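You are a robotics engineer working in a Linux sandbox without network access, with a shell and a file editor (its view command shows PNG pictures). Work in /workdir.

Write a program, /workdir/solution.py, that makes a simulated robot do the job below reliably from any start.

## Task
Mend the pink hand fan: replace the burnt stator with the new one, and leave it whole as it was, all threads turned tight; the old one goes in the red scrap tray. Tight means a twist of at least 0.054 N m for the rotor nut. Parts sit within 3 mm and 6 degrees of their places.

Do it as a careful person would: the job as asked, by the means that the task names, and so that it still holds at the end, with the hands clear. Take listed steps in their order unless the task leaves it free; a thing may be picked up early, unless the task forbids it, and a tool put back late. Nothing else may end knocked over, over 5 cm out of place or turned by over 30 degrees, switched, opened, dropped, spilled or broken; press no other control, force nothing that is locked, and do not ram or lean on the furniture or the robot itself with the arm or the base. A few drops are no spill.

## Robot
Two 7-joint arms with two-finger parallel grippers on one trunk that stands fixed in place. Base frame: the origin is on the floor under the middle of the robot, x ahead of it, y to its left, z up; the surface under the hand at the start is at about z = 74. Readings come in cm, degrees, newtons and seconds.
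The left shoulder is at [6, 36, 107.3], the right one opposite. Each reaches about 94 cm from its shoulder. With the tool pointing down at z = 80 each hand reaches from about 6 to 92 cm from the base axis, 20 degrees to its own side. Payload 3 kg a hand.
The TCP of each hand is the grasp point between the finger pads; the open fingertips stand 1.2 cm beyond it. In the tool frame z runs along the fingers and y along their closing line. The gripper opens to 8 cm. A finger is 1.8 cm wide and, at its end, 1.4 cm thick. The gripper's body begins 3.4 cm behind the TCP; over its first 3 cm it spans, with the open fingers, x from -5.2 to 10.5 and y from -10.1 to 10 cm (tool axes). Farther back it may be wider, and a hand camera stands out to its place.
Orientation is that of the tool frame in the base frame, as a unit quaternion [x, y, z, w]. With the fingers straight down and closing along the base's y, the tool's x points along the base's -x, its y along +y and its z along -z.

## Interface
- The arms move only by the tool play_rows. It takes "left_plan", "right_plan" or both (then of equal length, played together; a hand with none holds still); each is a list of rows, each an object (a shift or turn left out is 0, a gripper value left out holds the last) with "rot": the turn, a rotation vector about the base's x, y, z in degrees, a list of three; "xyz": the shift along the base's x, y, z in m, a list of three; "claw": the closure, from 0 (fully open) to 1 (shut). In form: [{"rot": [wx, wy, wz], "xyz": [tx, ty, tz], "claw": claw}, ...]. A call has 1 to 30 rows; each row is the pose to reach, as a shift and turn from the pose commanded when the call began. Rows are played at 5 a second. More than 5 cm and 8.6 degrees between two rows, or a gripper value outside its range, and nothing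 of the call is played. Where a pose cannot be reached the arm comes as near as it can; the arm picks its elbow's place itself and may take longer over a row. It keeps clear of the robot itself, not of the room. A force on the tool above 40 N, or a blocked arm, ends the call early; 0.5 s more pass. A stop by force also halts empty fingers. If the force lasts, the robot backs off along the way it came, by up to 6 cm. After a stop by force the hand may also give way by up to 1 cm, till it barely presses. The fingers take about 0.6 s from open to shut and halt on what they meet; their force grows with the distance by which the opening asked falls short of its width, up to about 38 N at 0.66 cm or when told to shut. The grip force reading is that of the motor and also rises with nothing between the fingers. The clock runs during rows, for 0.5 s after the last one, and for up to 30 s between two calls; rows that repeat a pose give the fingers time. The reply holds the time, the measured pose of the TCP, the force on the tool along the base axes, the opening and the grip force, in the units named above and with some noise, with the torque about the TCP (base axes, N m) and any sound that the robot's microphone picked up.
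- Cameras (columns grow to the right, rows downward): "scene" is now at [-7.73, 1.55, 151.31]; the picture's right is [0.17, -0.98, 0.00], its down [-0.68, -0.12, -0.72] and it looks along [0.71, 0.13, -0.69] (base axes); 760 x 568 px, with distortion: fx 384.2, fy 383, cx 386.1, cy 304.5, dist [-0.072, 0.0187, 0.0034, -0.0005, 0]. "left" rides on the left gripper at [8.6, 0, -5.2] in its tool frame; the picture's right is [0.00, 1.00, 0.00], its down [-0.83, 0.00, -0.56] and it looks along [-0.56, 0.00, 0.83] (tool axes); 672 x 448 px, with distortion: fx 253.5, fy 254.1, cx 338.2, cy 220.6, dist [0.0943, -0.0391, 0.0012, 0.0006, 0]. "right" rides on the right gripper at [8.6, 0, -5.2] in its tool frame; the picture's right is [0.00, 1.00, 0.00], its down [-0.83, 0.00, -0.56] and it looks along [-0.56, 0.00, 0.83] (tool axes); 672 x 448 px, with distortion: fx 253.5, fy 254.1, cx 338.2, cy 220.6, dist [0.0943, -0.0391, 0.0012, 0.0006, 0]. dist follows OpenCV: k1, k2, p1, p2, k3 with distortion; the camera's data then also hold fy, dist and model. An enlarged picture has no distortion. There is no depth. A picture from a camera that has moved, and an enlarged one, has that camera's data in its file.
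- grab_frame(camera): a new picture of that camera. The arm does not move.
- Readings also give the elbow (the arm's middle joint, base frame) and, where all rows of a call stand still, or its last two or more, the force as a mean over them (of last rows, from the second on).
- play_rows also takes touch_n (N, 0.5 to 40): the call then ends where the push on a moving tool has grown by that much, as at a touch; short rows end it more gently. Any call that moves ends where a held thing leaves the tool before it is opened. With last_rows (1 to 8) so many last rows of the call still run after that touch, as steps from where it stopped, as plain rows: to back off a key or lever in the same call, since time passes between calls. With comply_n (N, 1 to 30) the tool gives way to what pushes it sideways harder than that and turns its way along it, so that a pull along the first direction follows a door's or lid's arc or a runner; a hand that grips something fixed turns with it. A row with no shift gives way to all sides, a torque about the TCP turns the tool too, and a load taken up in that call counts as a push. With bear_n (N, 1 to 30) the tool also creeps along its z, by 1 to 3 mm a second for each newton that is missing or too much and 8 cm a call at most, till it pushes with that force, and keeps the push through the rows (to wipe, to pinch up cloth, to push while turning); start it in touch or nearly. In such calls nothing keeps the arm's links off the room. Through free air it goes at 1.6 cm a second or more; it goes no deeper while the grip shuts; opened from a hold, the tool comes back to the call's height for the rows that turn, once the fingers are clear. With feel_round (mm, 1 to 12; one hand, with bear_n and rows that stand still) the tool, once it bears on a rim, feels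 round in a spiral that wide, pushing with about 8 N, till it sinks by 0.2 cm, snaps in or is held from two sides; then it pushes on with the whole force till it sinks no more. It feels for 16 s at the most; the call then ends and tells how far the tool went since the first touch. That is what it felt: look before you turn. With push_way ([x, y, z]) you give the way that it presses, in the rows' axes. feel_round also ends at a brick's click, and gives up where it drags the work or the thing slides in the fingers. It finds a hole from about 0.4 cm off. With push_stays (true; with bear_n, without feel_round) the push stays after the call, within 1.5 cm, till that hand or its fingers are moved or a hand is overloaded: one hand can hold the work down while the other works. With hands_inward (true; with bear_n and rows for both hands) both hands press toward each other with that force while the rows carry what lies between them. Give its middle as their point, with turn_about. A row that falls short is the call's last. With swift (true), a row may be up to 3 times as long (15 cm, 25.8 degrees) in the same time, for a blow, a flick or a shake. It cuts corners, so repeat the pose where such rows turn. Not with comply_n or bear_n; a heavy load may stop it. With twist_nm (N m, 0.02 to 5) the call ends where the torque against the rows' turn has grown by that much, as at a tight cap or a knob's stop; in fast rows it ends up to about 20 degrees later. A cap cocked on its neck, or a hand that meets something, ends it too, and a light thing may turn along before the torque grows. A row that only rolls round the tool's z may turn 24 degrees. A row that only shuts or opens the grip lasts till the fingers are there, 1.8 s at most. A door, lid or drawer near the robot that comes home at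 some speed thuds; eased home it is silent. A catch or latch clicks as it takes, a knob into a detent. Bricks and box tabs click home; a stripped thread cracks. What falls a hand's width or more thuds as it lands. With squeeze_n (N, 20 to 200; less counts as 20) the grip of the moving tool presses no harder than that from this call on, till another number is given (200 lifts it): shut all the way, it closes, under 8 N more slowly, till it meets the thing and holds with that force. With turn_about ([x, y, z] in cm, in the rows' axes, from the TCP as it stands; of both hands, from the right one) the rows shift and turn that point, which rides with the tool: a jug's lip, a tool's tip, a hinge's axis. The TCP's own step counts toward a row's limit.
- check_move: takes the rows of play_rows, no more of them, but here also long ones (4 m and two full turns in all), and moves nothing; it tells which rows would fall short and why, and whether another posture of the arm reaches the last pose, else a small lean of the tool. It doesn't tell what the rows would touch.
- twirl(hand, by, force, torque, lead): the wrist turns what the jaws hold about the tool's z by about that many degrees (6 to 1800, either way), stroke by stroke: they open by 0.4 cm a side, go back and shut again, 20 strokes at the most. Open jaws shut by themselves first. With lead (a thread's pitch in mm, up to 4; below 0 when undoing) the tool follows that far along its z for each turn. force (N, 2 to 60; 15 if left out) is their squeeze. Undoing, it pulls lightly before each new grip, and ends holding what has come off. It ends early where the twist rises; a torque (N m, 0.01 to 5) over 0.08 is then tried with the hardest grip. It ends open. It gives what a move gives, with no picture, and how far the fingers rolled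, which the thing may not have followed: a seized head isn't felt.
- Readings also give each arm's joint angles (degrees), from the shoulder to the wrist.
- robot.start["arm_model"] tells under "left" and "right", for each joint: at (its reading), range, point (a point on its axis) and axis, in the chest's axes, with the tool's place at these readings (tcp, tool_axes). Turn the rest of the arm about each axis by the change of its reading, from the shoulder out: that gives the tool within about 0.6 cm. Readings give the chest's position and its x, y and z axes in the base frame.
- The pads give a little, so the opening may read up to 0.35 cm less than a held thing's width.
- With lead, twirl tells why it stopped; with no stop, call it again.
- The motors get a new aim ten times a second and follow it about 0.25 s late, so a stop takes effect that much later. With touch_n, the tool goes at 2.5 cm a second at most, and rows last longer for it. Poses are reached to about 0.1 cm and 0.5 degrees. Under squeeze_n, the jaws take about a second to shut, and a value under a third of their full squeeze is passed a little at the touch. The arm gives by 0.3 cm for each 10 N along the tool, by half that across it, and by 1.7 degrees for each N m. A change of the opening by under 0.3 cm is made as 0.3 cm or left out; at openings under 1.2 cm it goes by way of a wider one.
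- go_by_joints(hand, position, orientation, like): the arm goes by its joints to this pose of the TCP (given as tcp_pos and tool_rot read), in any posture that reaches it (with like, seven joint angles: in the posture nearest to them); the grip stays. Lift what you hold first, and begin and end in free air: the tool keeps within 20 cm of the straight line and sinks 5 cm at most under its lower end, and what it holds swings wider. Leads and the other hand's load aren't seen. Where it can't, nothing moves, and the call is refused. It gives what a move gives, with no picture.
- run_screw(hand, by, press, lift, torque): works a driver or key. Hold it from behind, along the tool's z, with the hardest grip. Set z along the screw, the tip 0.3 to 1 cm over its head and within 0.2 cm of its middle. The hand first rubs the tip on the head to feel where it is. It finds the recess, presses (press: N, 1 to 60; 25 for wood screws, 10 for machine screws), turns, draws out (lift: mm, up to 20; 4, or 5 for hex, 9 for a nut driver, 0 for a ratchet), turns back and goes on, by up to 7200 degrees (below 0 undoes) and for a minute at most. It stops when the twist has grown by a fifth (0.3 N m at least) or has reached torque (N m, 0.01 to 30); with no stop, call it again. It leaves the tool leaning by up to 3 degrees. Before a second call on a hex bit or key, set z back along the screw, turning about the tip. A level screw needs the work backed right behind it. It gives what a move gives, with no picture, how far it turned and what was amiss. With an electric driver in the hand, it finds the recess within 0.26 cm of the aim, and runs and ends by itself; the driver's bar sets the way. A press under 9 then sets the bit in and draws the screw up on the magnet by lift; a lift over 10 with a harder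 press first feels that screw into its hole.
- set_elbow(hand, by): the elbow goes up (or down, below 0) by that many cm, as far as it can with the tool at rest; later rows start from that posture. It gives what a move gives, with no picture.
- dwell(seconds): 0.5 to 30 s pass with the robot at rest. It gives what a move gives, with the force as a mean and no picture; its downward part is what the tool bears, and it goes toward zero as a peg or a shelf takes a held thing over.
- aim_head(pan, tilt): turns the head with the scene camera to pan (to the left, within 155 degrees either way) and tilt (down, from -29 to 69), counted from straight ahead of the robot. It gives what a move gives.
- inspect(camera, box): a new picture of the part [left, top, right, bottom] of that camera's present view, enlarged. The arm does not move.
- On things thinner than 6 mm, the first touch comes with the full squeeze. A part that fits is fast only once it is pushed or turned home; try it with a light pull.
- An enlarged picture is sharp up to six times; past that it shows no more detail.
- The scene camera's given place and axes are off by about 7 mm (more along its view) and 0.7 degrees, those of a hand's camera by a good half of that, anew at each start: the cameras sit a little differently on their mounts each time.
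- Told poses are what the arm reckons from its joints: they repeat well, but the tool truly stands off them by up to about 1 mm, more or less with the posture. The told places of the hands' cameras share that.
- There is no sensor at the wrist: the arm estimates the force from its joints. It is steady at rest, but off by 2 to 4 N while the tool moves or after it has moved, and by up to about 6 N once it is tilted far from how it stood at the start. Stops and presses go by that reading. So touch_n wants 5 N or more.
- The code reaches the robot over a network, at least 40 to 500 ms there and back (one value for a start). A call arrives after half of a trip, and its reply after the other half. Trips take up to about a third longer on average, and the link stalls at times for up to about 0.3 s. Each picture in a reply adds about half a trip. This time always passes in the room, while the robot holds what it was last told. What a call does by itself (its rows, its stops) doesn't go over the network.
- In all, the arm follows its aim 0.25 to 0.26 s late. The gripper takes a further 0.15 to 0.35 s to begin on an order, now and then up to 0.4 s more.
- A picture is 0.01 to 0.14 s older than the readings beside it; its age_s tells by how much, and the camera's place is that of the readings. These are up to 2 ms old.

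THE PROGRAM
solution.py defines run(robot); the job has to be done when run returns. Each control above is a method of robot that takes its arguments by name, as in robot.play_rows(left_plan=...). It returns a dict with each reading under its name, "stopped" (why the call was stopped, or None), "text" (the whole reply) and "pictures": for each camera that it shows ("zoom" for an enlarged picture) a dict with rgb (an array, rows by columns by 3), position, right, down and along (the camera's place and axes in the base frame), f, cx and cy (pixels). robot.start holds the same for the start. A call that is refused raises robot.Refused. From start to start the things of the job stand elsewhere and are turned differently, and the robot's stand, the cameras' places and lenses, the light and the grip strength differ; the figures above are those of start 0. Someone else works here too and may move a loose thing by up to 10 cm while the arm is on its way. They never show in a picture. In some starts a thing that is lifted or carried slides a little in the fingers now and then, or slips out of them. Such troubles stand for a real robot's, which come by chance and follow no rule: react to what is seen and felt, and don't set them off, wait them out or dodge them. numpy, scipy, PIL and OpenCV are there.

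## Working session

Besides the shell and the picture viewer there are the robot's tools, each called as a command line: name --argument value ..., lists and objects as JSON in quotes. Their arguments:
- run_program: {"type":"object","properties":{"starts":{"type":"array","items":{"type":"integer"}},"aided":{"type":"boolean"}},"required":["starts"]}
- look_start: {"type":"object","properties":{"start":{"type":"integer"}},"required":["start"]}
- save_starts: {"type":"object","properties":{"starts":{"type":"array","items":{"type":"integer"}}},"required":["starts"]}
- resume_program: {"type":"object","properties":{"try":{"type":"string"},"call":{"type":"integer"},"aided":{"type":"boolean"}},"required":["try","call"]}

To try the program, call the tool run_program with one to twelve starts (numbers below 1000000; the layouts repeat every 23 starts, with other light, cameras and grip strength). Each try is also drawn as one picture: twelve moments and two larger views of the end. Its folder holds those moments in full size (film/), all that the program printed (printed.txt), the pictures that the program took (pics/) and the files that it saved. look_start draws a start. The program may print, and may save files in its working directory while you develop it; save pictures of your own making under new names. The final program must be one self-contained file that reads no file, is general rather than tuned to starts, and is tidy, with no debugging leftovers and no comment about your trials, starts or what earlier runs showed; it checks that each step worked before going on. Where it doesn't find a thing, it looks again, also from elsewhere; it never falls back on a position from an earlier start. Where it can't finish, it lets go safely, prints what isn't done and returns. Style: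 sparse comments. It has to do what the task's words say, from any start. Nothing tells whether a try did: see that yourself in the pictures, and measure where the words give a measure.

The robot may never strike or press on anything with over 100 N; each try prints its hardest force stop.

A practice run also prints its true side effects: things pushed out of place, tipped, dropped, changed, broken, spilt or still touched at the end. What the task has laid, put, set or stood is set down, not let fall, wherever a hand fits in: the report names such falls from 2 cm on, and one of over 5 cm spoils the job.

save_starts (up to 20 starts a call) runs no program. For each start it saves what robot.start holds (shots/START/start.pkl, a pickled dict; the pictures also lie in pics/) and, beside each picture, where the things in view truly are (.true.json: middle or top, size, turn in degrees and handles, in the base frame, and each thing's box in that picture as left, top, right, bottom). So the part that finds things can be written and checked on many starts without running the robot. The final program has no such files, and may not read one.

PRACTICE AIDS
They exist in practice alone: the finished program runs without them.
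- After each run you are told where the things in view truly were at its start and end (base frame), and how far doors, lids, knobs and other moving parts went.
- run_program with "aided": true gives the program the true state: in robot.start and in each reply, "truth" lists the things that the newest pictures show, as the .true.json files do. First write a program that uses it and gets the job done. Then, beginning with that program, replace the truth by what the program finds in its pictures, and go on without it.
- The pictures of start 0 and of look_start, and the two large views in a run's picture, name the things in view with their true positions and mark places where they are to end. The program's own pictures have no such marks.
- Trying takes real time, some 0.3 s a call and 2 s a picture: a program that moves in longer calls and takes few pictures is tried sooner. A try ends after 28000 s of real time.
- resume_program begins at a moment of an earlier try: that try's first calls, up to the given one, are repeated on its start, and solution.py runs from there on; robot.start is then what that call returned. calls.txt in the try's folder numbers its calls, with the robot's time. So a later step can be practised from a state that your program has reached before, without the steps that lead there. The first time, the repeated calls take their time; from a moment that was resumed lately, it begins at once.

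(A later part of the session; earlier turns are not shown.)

View /workdir/view/a.png

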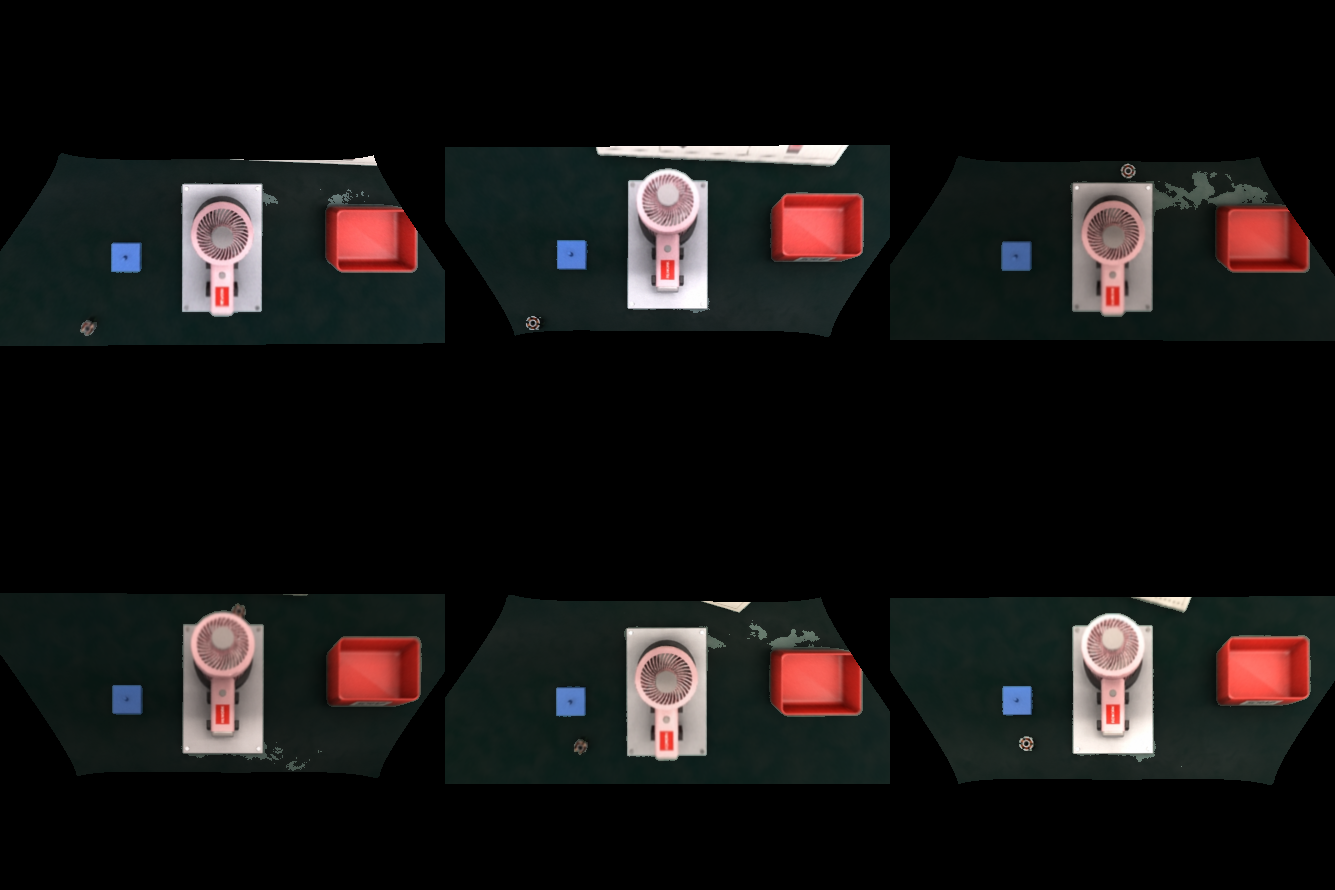

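```bash
cd /workdir && ls && wc -l src/*.py && cat src/1_core.py
```

```text
dev
pics
runs
shots
solution.py
src
start0
view
  229 src/1_core.py
  207 src/2_vision.py
   74 src/3_room.py
  482 src/4_job.py
  992 total
"""Replace the burnt stator of the pink hand fan and close the fan again.

Lengths are in cm and angles in degrees, in the base frame unless said otherwise.
"""
from collections import namedtuple

import cv2
import numpy as np
from scipy.ndimage import gaussian_filter, gaussian_filter1d, maximum_filter
from scipy.optimize import least_squares
from scipy.spatial.transform import Rotation

BENCH = 74.0
UP = np.array([0.0, 0.0, 1.0])
NO_ERROR = np.zeros(6)


class Trouble(Exception):
    """A step can't be done."""


class Slipped(Trouble):
    """The held part has left the fingers."""


def at(xy, z):
    return np.array([xy[0], xy[1], z], float)


def way(angle):
    a = np.radians(angle)
    return np.stack([np.cos(a), np.sin(a), 0 * a], -1)


def bearing(v):
    return np.degrees(np.arctan2(v[1], v[0]))


def apart(a, b):
    return np.linalg.norm(np.asarray(a)[..., :2] - np.asarray(b)[..., :2], axis=-1)


def wrap(angle, period=360.0):
    return (angle + period / 2) % period - period / 2


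def attitude(yaw, lean=0.0, roll=0.0):
    """Tool axes. All zero: fingers down, camera toward the robot; lean tips the fingers toward the yaw."""
    return Rotation.from_euler('ZYZ', [yaw, -lean, roll], degrees=True).as_matrix() @ np.diag([-1.0, 1.0, -1.0])


def circle(radius, height=0.0, arc=180, step=0, count=72):
    """Edge points of a level circle: x, y, z, the bearing of the normal, how far round from the
    far side the edge shows, and the sign of the outward step in brightness (0 for either)."""
    return np.array([[*(radius * way(b))[:2], height, b, arc, step] for b in np.arange(count) * 360 / count])


def rectangle(length, width):
    sides = zip((0, 90, 180, 270), (length, width) * 2, (width, length) * 2)
    return np.array([[*(out / 2 * way(b) + t * long * way(b + 90))[:2], 0, b, 180, 0]
                     for b, out, long in sides for t in np.linspace(-0.45, 0.45, 20)])


class Part:
    """A round part. Its outline and its place refer to the middle of its top face."""

    def __init__(self, name, outline, step, radius, height, seat, width, opening, above):
        self.name, self.outline, self.step = name, outline, step
        self.radius, self.height, self.seat = radius, height, BENCH + seat
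        self.width, self.opening, self.above = width, opening, above


STATOR_TOP = np.r_[circle(0.44, step=1, count=36), circle(0.6, step=-1, count=36),
                   circle(1.03, step=1, count=48), circle(1.18, step=-1, count=48)]
GUARD = Part('guard', np.r_[circle(3.75, -1.18, step=1), circle(4.59, -1.25, arc=100), circle(1.43, count=36),
                            circle(1.55, -0.12, count=36)],
             step=0.04, radius=4.6, height=1.9, seat=6.55, width=3.0, opening=4.8, above=0.5)
NUT = Part('nut', np.r_[circle(0.726), circle(0.868, -0.14)],
           step=0.02, radius=1.0, height=1.0, seat=5.8, width=1.82, opening=2.8, above=0.45)
ROTOR = Part('rotor', np.r_[circle(0.284, -0.03, step=1, count=36), circle(1.42), circle(1.52, -0.1)],
             step=0.025, radius=3.6, height=1.95, seat=4.75, width=2.96, opening=4.0, above=0.52)
BURNT, NEW = (Part(name, STATOR_TOP, step=0.025, radius=1.2, height=1.03, seat=3.71, width=2.3, opening=3.2, above=0.42)
              for name in ('burnt stator', 'new stator'))
LABEL, LABEL_Z, LABEL_TO_AXIS = rectangle(3.0, 2.1), BENCH + 4.4, 9.8
RIM, RIM_Z = np.r_[circle(4.03, step=1, count=120), circle(4.52, 0.06, arc=70)], BENCH + 4.95
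SHAFT_TOP, PITCH, THREAD = BENCH + 5.7, 0.08, 6 * 360


class View:
    """A picture with its camera, corrected by the camera's mounting error."""

    def __init__(self, picture, error=NO_ERROR):
        self.picture = picture
        self.rgb = cv2.GaussianBlur(np.asarray(picture['rgb'], np.float32), (0, 0), 0.7)
        self.focal = np.array([picture['f'], picture.get('fy', picture['f'])])
        self.middle = np.array([picture['cx'], picture['cy']])
        self.dist = np.array(picture.get('dist', np.zeros(5)), float)
        self.told = Rotation.from_matrix(np.array([picture[k] for k in ('right', 'down', 'along')]).T).as_matrix()
        self.correct(error)

    def correct(self, error):
        self.origin = np.array(self.picture['position'], float) + self.told @ error[:3]
        self.axes = self.told @ Rotation.from_rotvec(error[3:], degrees=True).as_matrix()

    def rays(self, points):
        return (np.asarray(points, float) - self.origin) @ self.axes

    def onto(self, rays, z):
        d = rays @ self.axes.T
        return self.origin + d * ((z - self.origin[2]) / d[..., 2:])

    def pixels(self, points):
        return project(self.rays(points), self.focal, self.middle, self.dist)

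    def sample(self, points):
        """Colours at a 2-d array of points; NaN outside the picture."""
        uv = self.pixels(points).astype(np.float32)
        return cv2.remap(self.rgb, uv[..., 0], uv[..., 1], cv2.INTER_LINEAR, borderValue=[np.nan] * 3)


def project(rays, focal, middle, dist):
    x, y = np.moveaxis(np.clip(rays[..., :2] / np.maximum(rays[..., 2:], 1e-3), -3, 3), -1, 0)
    k1, k2, p1, p2, _ = dist
    r = np.minimum(x * x + y * y, 2.6)
    g = 1 + r * (k1 + r * k2)
    return np.stack([x * g + 2 * p1 * x * y + p2 * (r + 2 * x * x),
                     y * g + 2 * p2 * x * y + p1 * (r + 2 * y * y)], -1) * focal + middle


class Hand:
    """One arm: moves to absolute poses by keeping track of the pose last commanded."""

    def __init__(self, robot, name):
        self.robot, self.name = robot, name
        self.side = 1 if name == 'left' else -1
        model = robot.start['arm_model'][name]
        self.shoulder = np.array(robot.start['chest position']) + model['point'][0]
        self.read(robot.start)
        self.aim, self.aim_axes = self.tcp, self.axes
        self.angles = np.array([bearing(-self.axes[:, 0]), 0.0, 0.0])
        self.lens = View(robot.start['pictures'][name])
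        self.mount = (self.lens.origin - self.tcp) @ self.axes, self.axes.T @ self.lens.axes
        self.error = NO_ERROR
        self.load, self.held = None, np.zeros(3)

    def read(self, reply):
        self.reply = reply
        self.tcp = np.array(reply[self.name + '_tcp_pos'], float)
        self.axes = Rotation.from_quat(reply[self.name + '_tool_rot']).as_matrix()
        self.opening = reply[self.name + '_gripper_width']
        self.force = np.array(reply[self.name + '_ft_force'], float)

    def play(self, rows, **options):
        self.read(self.robot.play_rows(**{self.name + '_plan': rows}, **options))
        stopped = self.reply['stopped']
        if stopped or 'bear_n' in options:
            self.aim, self.aim_axes = self.tcp, self.axes
        if self.load and (self.opening < self.load.width - 0.4 or 'left the' in (stopped or '')):
            part, self.load = self.load, None
            raise Slipped(f'the {part.name} slipped out of the fingers')
        return stopped

    def move(self, point=None, yaw=None, lean=None, roll=None, opening=None, step=4.0, **options):
        """Go straight to a pose; returns whether something stopped the hand on its way."""
        start, first = self.aim, self.angles
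        goal = start if point is None else np.array(point, float)
        last = np.array([old if new is None else new for old, new in zip(first, (yaw, lean, roll))], float)
        turn = np.abs(last - first)
        rolling = not (turn[1] or last[1]) and np.linalg.norm(goal - start) < 0.3
        count = max(1, int(np.ceil(max(np.linalg.norm(goal - start) / step, turn.sum() / (20 if rolling else 7.5)))))
        for parts in np.array_split(np.arange(1, count + 1) / count, -(-count // 30)):
            rows = []
            for t in parts:
                place, angles = start + t * (goal - start), first + t * (last - first)
                rotation = Rotation.from_matrix(attitude(*angles) @ self.aim_axes.T)
                rows.append({'xyz': ((place - self.aim) / 100).tolist(), 'rot': rotation.as_rotvec(degrees=True).tolist()})
                if opening is not None:
                    rows[-1]['claw'] = 1 - opening / 8
            try:
                stopped = self.play(rows, **options)
            finally:
                self.angles = min((first + t * (last - first) for t in np.r_[parts[::-1], parts[0] - 1 / count]),
                                  key=lambda a: round(np.linalg.norm(attitude(*a) - self.axes), 2))
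            if stopped or np.linalg.norm(self.tcp - place) > 0.6:
                self.aim, self.aim_axes = self.tcp, self.axes
                return True
            self.angles = angles
            self.aim, self.aim_axes = place + 0.3 * (self.tcp - place), attitude(*angles)
        return False

    def go(self, *pose, **options):
        if self.move(*pose, **options):
            raise Trouble(f'the {self.name} hand was held up: {self.reply["stopped"] or "out of reach"}')

    def lower(self, z, step=0.15, touch=5):
        """Sink till the hand touches something or the TCP is at z; returns whether it touched."""
        return self.move(at(self.aim, z), step=step, touch_n=touch)

    def open(self, opening):
        self.load, self.held = None, np.zeros(3)
        self.play([{'claw': 1 - opening / 8}])

    def grip(self, part, squeeze=20):
        self.play([{'claw': 1.0}], squeeze_n=squeeze)
        if abs(self.opening - part.width) < 0.25:
            self.load, self.held = part, np.array([0, 0, part.above])
        return self.load is part

    def spare_reach(self, point, axes):
        """How much farther the wrist could get from the shoulder in that pose."""
        to_shoulder = self.shoulder - (point - 20.7 * axes[:, 2])
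        along = to_shoulder @ axes[:, 2]
        return 71.9 - np.hypot(np.sqrt((to_shoulder ** 2).sum(-1) - along ** 2) - 8.8, along)

    def yaw_range(self, point):
        return sorted(bearing(point - self.shoulder) + self.side * np.array([80, -180]))

    def look(self):
        return View(self.robot.grab_frame(camera=self.name)['pictures'][self.name], self.error)

    def zoom(self, point, radius):
        """An enlarged picture of what lies within radius of the point."""
        ray = ((point - self.tcp) @ self.axes - self.mount[0]) @ self.mount[1]
        height, width = self.lens.rgb.shape[:2]
        size = np.array([width, height])
        half = np.clip(self.lens.focal[0] * radius / ray[2] / height, 1 / 12, 1 / 2) * size
        middle = np.clip(project(ray, self.lens.focal, self.lens.middle, self.lens.dist), half, size - half)
        box = np.r_[middle - half, middle + half].round().astype(int).tolist()
        return View(self.robot.inspect(camera=self.name, box=box)['pictures']['zoom'], self.error)
```

```bash
cd /workdir && cat src/2_vision.py
```

```text
def grid(centre, half, step):
    g = np.arange(-round(half / step), round(half / step) + 1) * step
    return centre + np.stack([*np.meshgrid(g, g, indexing='ij'), np.zeros((len(g), len(g)))], -1)


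def redness(rgb):
    return np.log((rgb[..., 0] + 8) / (rgb[..., 1] + 8))


def blueness(rgb):
    return np.log((rgb[..., 2] + 8) / (rgb[..., 1] + 8))


def is_mat(rgb):
    return (redness(rgb) < -0.17) & (blueness(rgb) < 0.17)


def blobs(mask):
    count, labels = cv2.connectedComponents(mask.astype(np.uint8))
    return [labels == i for i in range(1, count)]


def find_fixture(view):
    """Rough place of the red label on the fan's handle and the fan's heading, or None."""
    points = grid(np.array([65, 0, LABEL_Z]), 45, 0.25)
    rgb = view.sample(points)
    along, across = np.meshgrid(np.arange(-10, 16.5, 1), np.arange(-10, 10.5, 1))
    plate = (np.abs(across) < 5.5) & (along > -5.5)
    around = (np.abs(across) > 7.5) | (along < -7.5)
    red = gaussian_filter(np.nan_to_num(redness(rgb)), 3)
    best, found = 1.6, None
    for label in points[(red == maximum_filter(red, 15)) & (red > 0.1)]:
        for heading in range(-60, 61, 4):
            mat = is_mat(view.sample(at(label, BENCH + 0.5) + along[..., None] * way(heading)
                                     + across[..., None] * way(heading + 90)))
            score = 1 - mat[plate].mean() + mat[around].mean() - abs(heading) / 2000
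            if score > best:
                best, found = score, (label, heading)
    return found


def facing(outline, view, centre, turn):
    """Offsets, normals and brightness steps of the edge points that show in this view."""
    angle = np.abs(wrap(outline[:, 3] + turn - bearing(centre - view.origin)))
    shown = outline[angle <= outline[:, 4]]
    return Rotation.from_euler('z', turn, degrees=True).apply(shown[:, :3]), way(shown[:, 3] + turn), shown[:, 5]


def search(view, outline, near, within, turns, step):
    """The best match of the outline on a level grid around near: score, centre and turn."""
    k = int(within / step)
    half = (k + 2) * step + np.linalg.norm(outline[:, :2], axis=1).max()
    slopes = {}
    for height in set(outline[:, 2]):
        plan = np.log(view.sample(grid(near + height * UP, half, step)) + 20)
        slopes[height] = [np.nan_to_num(gaussian_filter(plan, (1, 1, 0), order=o)) * 12 for o in ((1, 0, 0), (0, 1, 0))]
    best = (-1, near, 0)
    for turn in turns:
        offsets, normals, signs = facing(outline, view, near, turn)
        total = 0
        for offset, (nx, ny, _), sign in zip(offsets, normals, signs):
            i, j = round(half / step) + np.round(offset[:2] / step).astype(int)
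            dx, dy = (s[i - k:i + k + 1, j - k:j + k + 1] for s in slopes[min(slopes, key=lambda h: abs(h - offset[2]))])
            across, along = dx * nx + dy * ny, dy * nx - dx * ny
            strength = np.maximum(sign * across.mean(2), 0) if sign else np.abs(across).max(2)
            total = total + np.tanh(strength) - 0.7 * np.tanh(np.abs(along).max(2))
        i, j = np.unravel_index(total.argmax(), total.shape)
        if total.max() / len(signs) > best[0]:
            best = (total.max() / len(signs), near + step * np.array([i - k, j - k, 0]), turn)
    return best


def trace(view, points, normals, signs, reach):
    """The picture's edges next to the points, along their normals, and which of them were found."""
    step = np.linalg.norm(points.mean(0) - view.origin) / view.focal[0] / 2
    shifts = np.arange(-int(reach / step) - 6, int(reach / step) + 7) * step
    tangents = np.cross(UP, normals)
    profiles = np.mean([view.sample((points + t * step * tangents)[:, None] + shifts[:, None] * normals[:, None])
                        for t in (-4, -2, 0, 2, 4)], axis=0)
    slope = np.nan_to_num(gaussian_filter1d(profiles, 1.6, axis=1, order=1, mode='nearest'))
    strength = np.linalg.norm(slope, axis=2) * (signs[:, None] * slope.sum(2) >= 0)
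    before, here, after = strength[:, :-2], strength[:, 1:-1], strength[:, 2:]
    nearness = np.exp(-(shifts[1:-1] / reach) ** 2) * (np.abs(shifts[1:-1]) <= reach)
    merit = ((here > before) & (here >= after) & (here > 0.6)) * np.sqrt(here) * nearness
    best = np.arange(len(points)), merit.argmax(1)
    fraction = 0.5 * (before - after)[best] / np.minimum((before - 2 * here + after)[best], -1e-6)
    return points + normals * (shifts[1:-1][best[1]] + np.clip(fraction, -1, 1) * step)[:, None], merit[best] > 0


class Sighting:
    """Where an outline lies in a view. Its height is taken from its size as far as depth (cm) allows."""

    def __init__(self, view, outline, near, within, depth=0.02, turns=(0,), step=0.03):
        self.view, near = view, np.array(near, float)
        sight = (near - view.origin) / (near - view.origin)[2]
        size = np.linalg.norm(outline[:, :2], axis=1).max()
        rung = 2 * step * (view.origin - near)[2] / size
        lifts = np.arange(-int(depth / rung + 0.5), int(depth / rung + 0.5) + 1) * rung
        self.score, self.centre, self.turn = max(
            (search(view, outline, near + lift * sight, within, turns, step) for lift in lifts), key=lambda m: m[0])
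        self.share = 0.0
        for reach in (3 * step, 2 * step, 1.3 * step):
            offsets, normals, signs = facing(outline, view, self.centre, self.turn)
            edges, found = trace(view, self.centre + offsets, normals, signs, reach)
            if found.sum() < 8:
                return
            rays, offsets, normals = view.rays(edges[found]), offsets[found], normals[found]

            def misfit(x):
                shift = view.onto(rays, x[2] + offsets[:, 2:]) - x[:3] - offsets - np.radians(x[3]) * np.cross(UP, offsets)
                return np.r_[(shift * normals).sum(1) / (step / 3), 3 * (x[2] - near[2]) / depth, x[3] / 5]

            fit = least_squares(misfit, np.r_[self.centre, 0], loss=robust_but_for(2))
            self.centre, self.turn = fit.x[:3], self.turn + fit.x[3]
            self.share = (np.abs(fit.fun[:-2]) < 1.5).sum() / len(signs)


def robust_but_for(last):
    """Cauchy loss for least_squares that leaves the last residuals, the priors, squared."""
    def loss(z):
        rho = np.array([np.log1p(z), 1 / (1 + z), -1 / (1 + z) ** 2])
        rho[:, -last:] = [z[-last:], np.ones(last), np.zeros(last)]
        return rho
    return loss


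def mounting_error(sightings):
    """The camera's error of place and turn that makes its sightings of the label agree, and their scatter."""
    rays = [s.view.rays(s.centre) for s in sightings]

    def misfit(x):
        out = [x[:3] / 0.6, x[3:6] / 0.4]
        for sighting, ray in zip(sightings, rays):
            sighting.view.correct(x[:6])
            off = sighting.view.rays(at(x[6:], LABEL_Z)) - ray
            out.append((off - 0.7 * ray * (ray @ off) / (ray @ ray)) / 0.015)
        return np.concatenate(out)

    fit = least_squares(misfit, np.r_[NO_ERROR, sightings[0].centre[:2]], loss='soft_l1', f_scale=2)
    return fit.x[:6], at(fit.x[6:], LABEL_Z), np.abs(fit.fun[6:]).max() * 0.015


def bright_bearing(view, centre, radii, order, arc=180):
    """Bearing of a bright place of a pattern that repeats order times round a ring, on the camera's side."""
    bearings = bearing(view.origin - centre) + np.arange(-arc, arc, 2.0)
    level = np.log(view.sample(centre + np.array(radii)[:, None, None] * way(bearings)).mean(2) + 20).mean(0)
    wave = np.nansum((level - np.nanmean(level)) * np.exp(1j * order * np.radians(bearings)))
    return np.degrees(np.angle(wave)) / order


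def bench_plan(view, centre, half, step, z=BENCH):
    """Points of a level grid and their colours; NaN where the picture ends or the fingers begin."""
    points = grid(at(centre, z), half, step)
    rgb, rays = view.sample(points), view.rays(points)
    rgb[rays[..., 1] > 0.24 * rays[..., 2]] = np.nan
    return points, rgb


def find_box(view, near, within, top, coloured, area):
    """Middle and long direction of a coloured box on the bench, or None."""
    masks = []
    for z in (top, BENCH + 0.2):
        points, rgb = bench_plan(view, near, within, 0.2, z)
        masks.append(cv2.morphologyEx(coloured(rgb).astype(np.uint8), cv2.MORPH_CLOSE, np.ones((3, 3))))
    for blob in sorted(blobs(masks[0] & masks[1]), key=np.sum, reverse=True)[:3]:
        middle, size, angle = cv2.minAreaRect(points[blob][:, :2].astype(np.float32))
        if 0.6 < size[0] * size[1] / area < 1.3 and blob.sum() * 0.2 ** 2 > 0.5 * area:
            return at(middle, BENCH), angle + (90 if size[1] > size[0] else 0)
    return None


def find_leaflet(view, axis, heading):
    """Middle, backward direction and half width of the foot of the stand behind the fan, or None."""
    ahead, across = np.meshgrid(np.arange(8, 26, 0.2), np.arange(-40, 40, 0.5))
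    points = at(axis, BENCH) + ahead[..., None] * way(heading) + across[..., None] * way(heading + 90)
    rgb = view.sample(points)
    board = cv2.erode((~is_mat(rgb) & np.isfinite(rgb[..., 0])).astype(np.uint8), np.ones((1, 17)), anchor=(0, 0))
    rays = view.rays(points)
    board[rays[..., 1] > 0.24 * rays[..., 2]] = 0
    feet = np.array([p[b.argmax()] for p, b in zip(points, board) if b.any() and not b[0]])
    best = []
    for a, b in zip(feet, feet[16:]):
        on_line = feet[np.abs(np.cross(feet - a, b - a)[:, 2]) < 0.4 * apart(a, b)]
        best = max(best, on_line, key=len)
    if len(best) < 24:
        return None
    along = np.linalg.svd(best - best.mean(0))[2][0]
    ends = (best - best.mean(0)) @ along
    back = heading + wrap(bearing(along) + 90 - heading, 180)
    return best.mean(0) + along * (ends.min() + ends.max()) / 2, back, np.ptp(ends) / 2


def lumps(view, centre, part):
    """Places where something of about the part's size lies on the mat, likeliest first."""
    step = part.radius / 8
    points, rgb = bench_plan(view, centre, 45, step, BENCH + part.height / 2)
    seen = np.isfinite(rgb[..., 0]).astype(np.float32)
    solid = (seen > 0) & ~is_mat(rgb) & (blueness(rgb) < 0.3)
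    distance = np.linalg.norm(grid(np.zeros(3), 2, 1 / 8), axis=2)
    inside, around = (
        cv2.filter2D(solid.astype(np.float32), -1, k / k.sum()) / np.maximum(cv2.filter2D(seen, -1, k / k.sum()), 0.7)
        for k in (1.0 * (distance < 0.9), 1.0 * ((distance > 1.4) & (distance < 2))))
    score = gaussian_filter(inside - around, 1)
    peaks = (score == maximum_filter(score, 17)) & (score > 0.25)
    return points[peaks][np.argsort(-score[peaks])]
```

```bash
cd /workdir && cat src/3_room.py
```

```text
Block = namedtuple('Block', 'centre heading length width top radius slope', defaults=(0.0, 0.0))
LEANS = sorted(range(-40, 41, 4), key=abs)


def post(centre, radius, top):
    return Block(centre, 0, 0, 0, top, radius)


def clearance(points, blocks):
    """Distance of each point from the nearest block. A block's length and width are half sizes."""
    least = np.full(points.shape[:-1], 99.0)
    for b in blocks:
        offset = points - at(b.centre, BENCH)
        along = np.abs(offset @ way(b.heading) - b.slope * offset[..., 2]) - b.length
        across = np.abs(offset @ way(b.heading + 90)) - b.width
        level = np.hypot(np.maximum(along, 0), np.maximum(across, 0)) + np.minimum(np.maximum(along, across), 0) - b.radius
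        over = points[..., 2] - b.top
        least = np.minimum(least, np.hypot(np.maximum(level, 0), np.maximum(over, 0)) + np.minimum(np.maximum(level, over), 0))
    return least


def box_points(*spans, pitch=1.5):
    lines = [np.linspace(a, b, int(np.ceil(abs(b - a) / pitch)) + 1) for a, b in spans]
    points = np.stack(np.meshgrid(*lines), -1).reshape(-1, 3)
    return points[np.any([np.isin(points[:, i], span) for i, span in enumerate(spans)], axis=0)]


# The gripper's housing, its flange, the two things that stand out from it, and the wrist, in tool axes.
HOUSING = np.r_[box_points((-2.4, 2.4), (-10.2, 10.2), (-6, -3.5)),
                box_points((-3.2, 3.2), (-10.2, 10.2), (-11, -8), pitch=3.3),
                box_points((-5.3, -3), (-1.9, 1.9), (-8.4, -4.2)),
                box_points((7, 10.7), (-2, 2), (-8.4, -4.8)),
                box_points((-5, 5), (-5, 5), (-28, -11), pitch=5)]


def finger_points(opening):
    finger = np.r_[box_points((-0.9, 0.9), (0, 1.4), (-0.6, 1.2), pitch=0.9), box_points((-1.4, 1.4), (1, 2.9), (-3.4, -2.6))]
    finger = finger + [0, opening / 2, 0]
    return np.r_[finger, finger * [1, -1, 1]]


def hand_clearance(points, axes, opening, blocks):
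    """How far the hand stays from the blocks with its TCP at each point, and its housing from the bench."""
    housing, fingers = (points[..., None, :] + shape @ axes.T for shape in (HOUSING, finger_points(opening)))
    return np.min([clearance(housing, blocks).min(-1), clearance(fingers, blocks).min(-1),
                   housing[..., 2].min(-1) - BENCH], axis=0)


def grip_point(spots, part, yaw, lean, floor=BENCH):
    """The TCP for gripping the part where it stands, with the fingertips off the floor."""
    axes = attitude(yaw, lean)
    z = floor + max(part.height + part.above, 0.22 - 1.2 * axes[2, 2] + 0.9 * abs(axes[2, 0]))
    return (np.asarray(spots, float) - 0.7 * axes[:, 2]) * [1, 1, 0] + z * UP


def plan_grip(hand, part, spots, blocks, yaw_wish, floor=BENCH, leans=LEANS):
    """The best pose for holding the part at one of the spots (the first ones preferred): merit, spot, yaw, lean."""
    spots, best = np.array(spots), (-np.inf, None, 0, 0)
    low, high = hand.yaw_range(spots[0])
    yaws = [y for y in yaw_wish + np.arange(-360, 360, 10) if low - 5 <= y <= high + 5]
    for lean in leans:
        for yaw in sorted(yaws, key=lambda y: abs(y - yaw_wish)):
            axes, points = attitude(yaw, lean), grip_point(spots, part, yaw, lean, floor)
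            cost = 0.5 * bool(lean) + abs(lean) / 30 + abs(yaw - yaw_wish) / 600 + np.arange(len(spots)) / 80
            within = (hand.spare_reach(points, axes) > 0.35) & (-cost > best[0])
            if not within.any():
                continue
            room = hand_clearance(points[within], axes, part.opening, blocks)
            merit = np.where(room > 0.1, 2 * np.minimum(room - 1.3, 0) - cost[within], -np.inf)
            if merit.max() > best[0]:
                best = (merit.max(), spots[within][merit.argmax()], yaw, lean)
    return best
```

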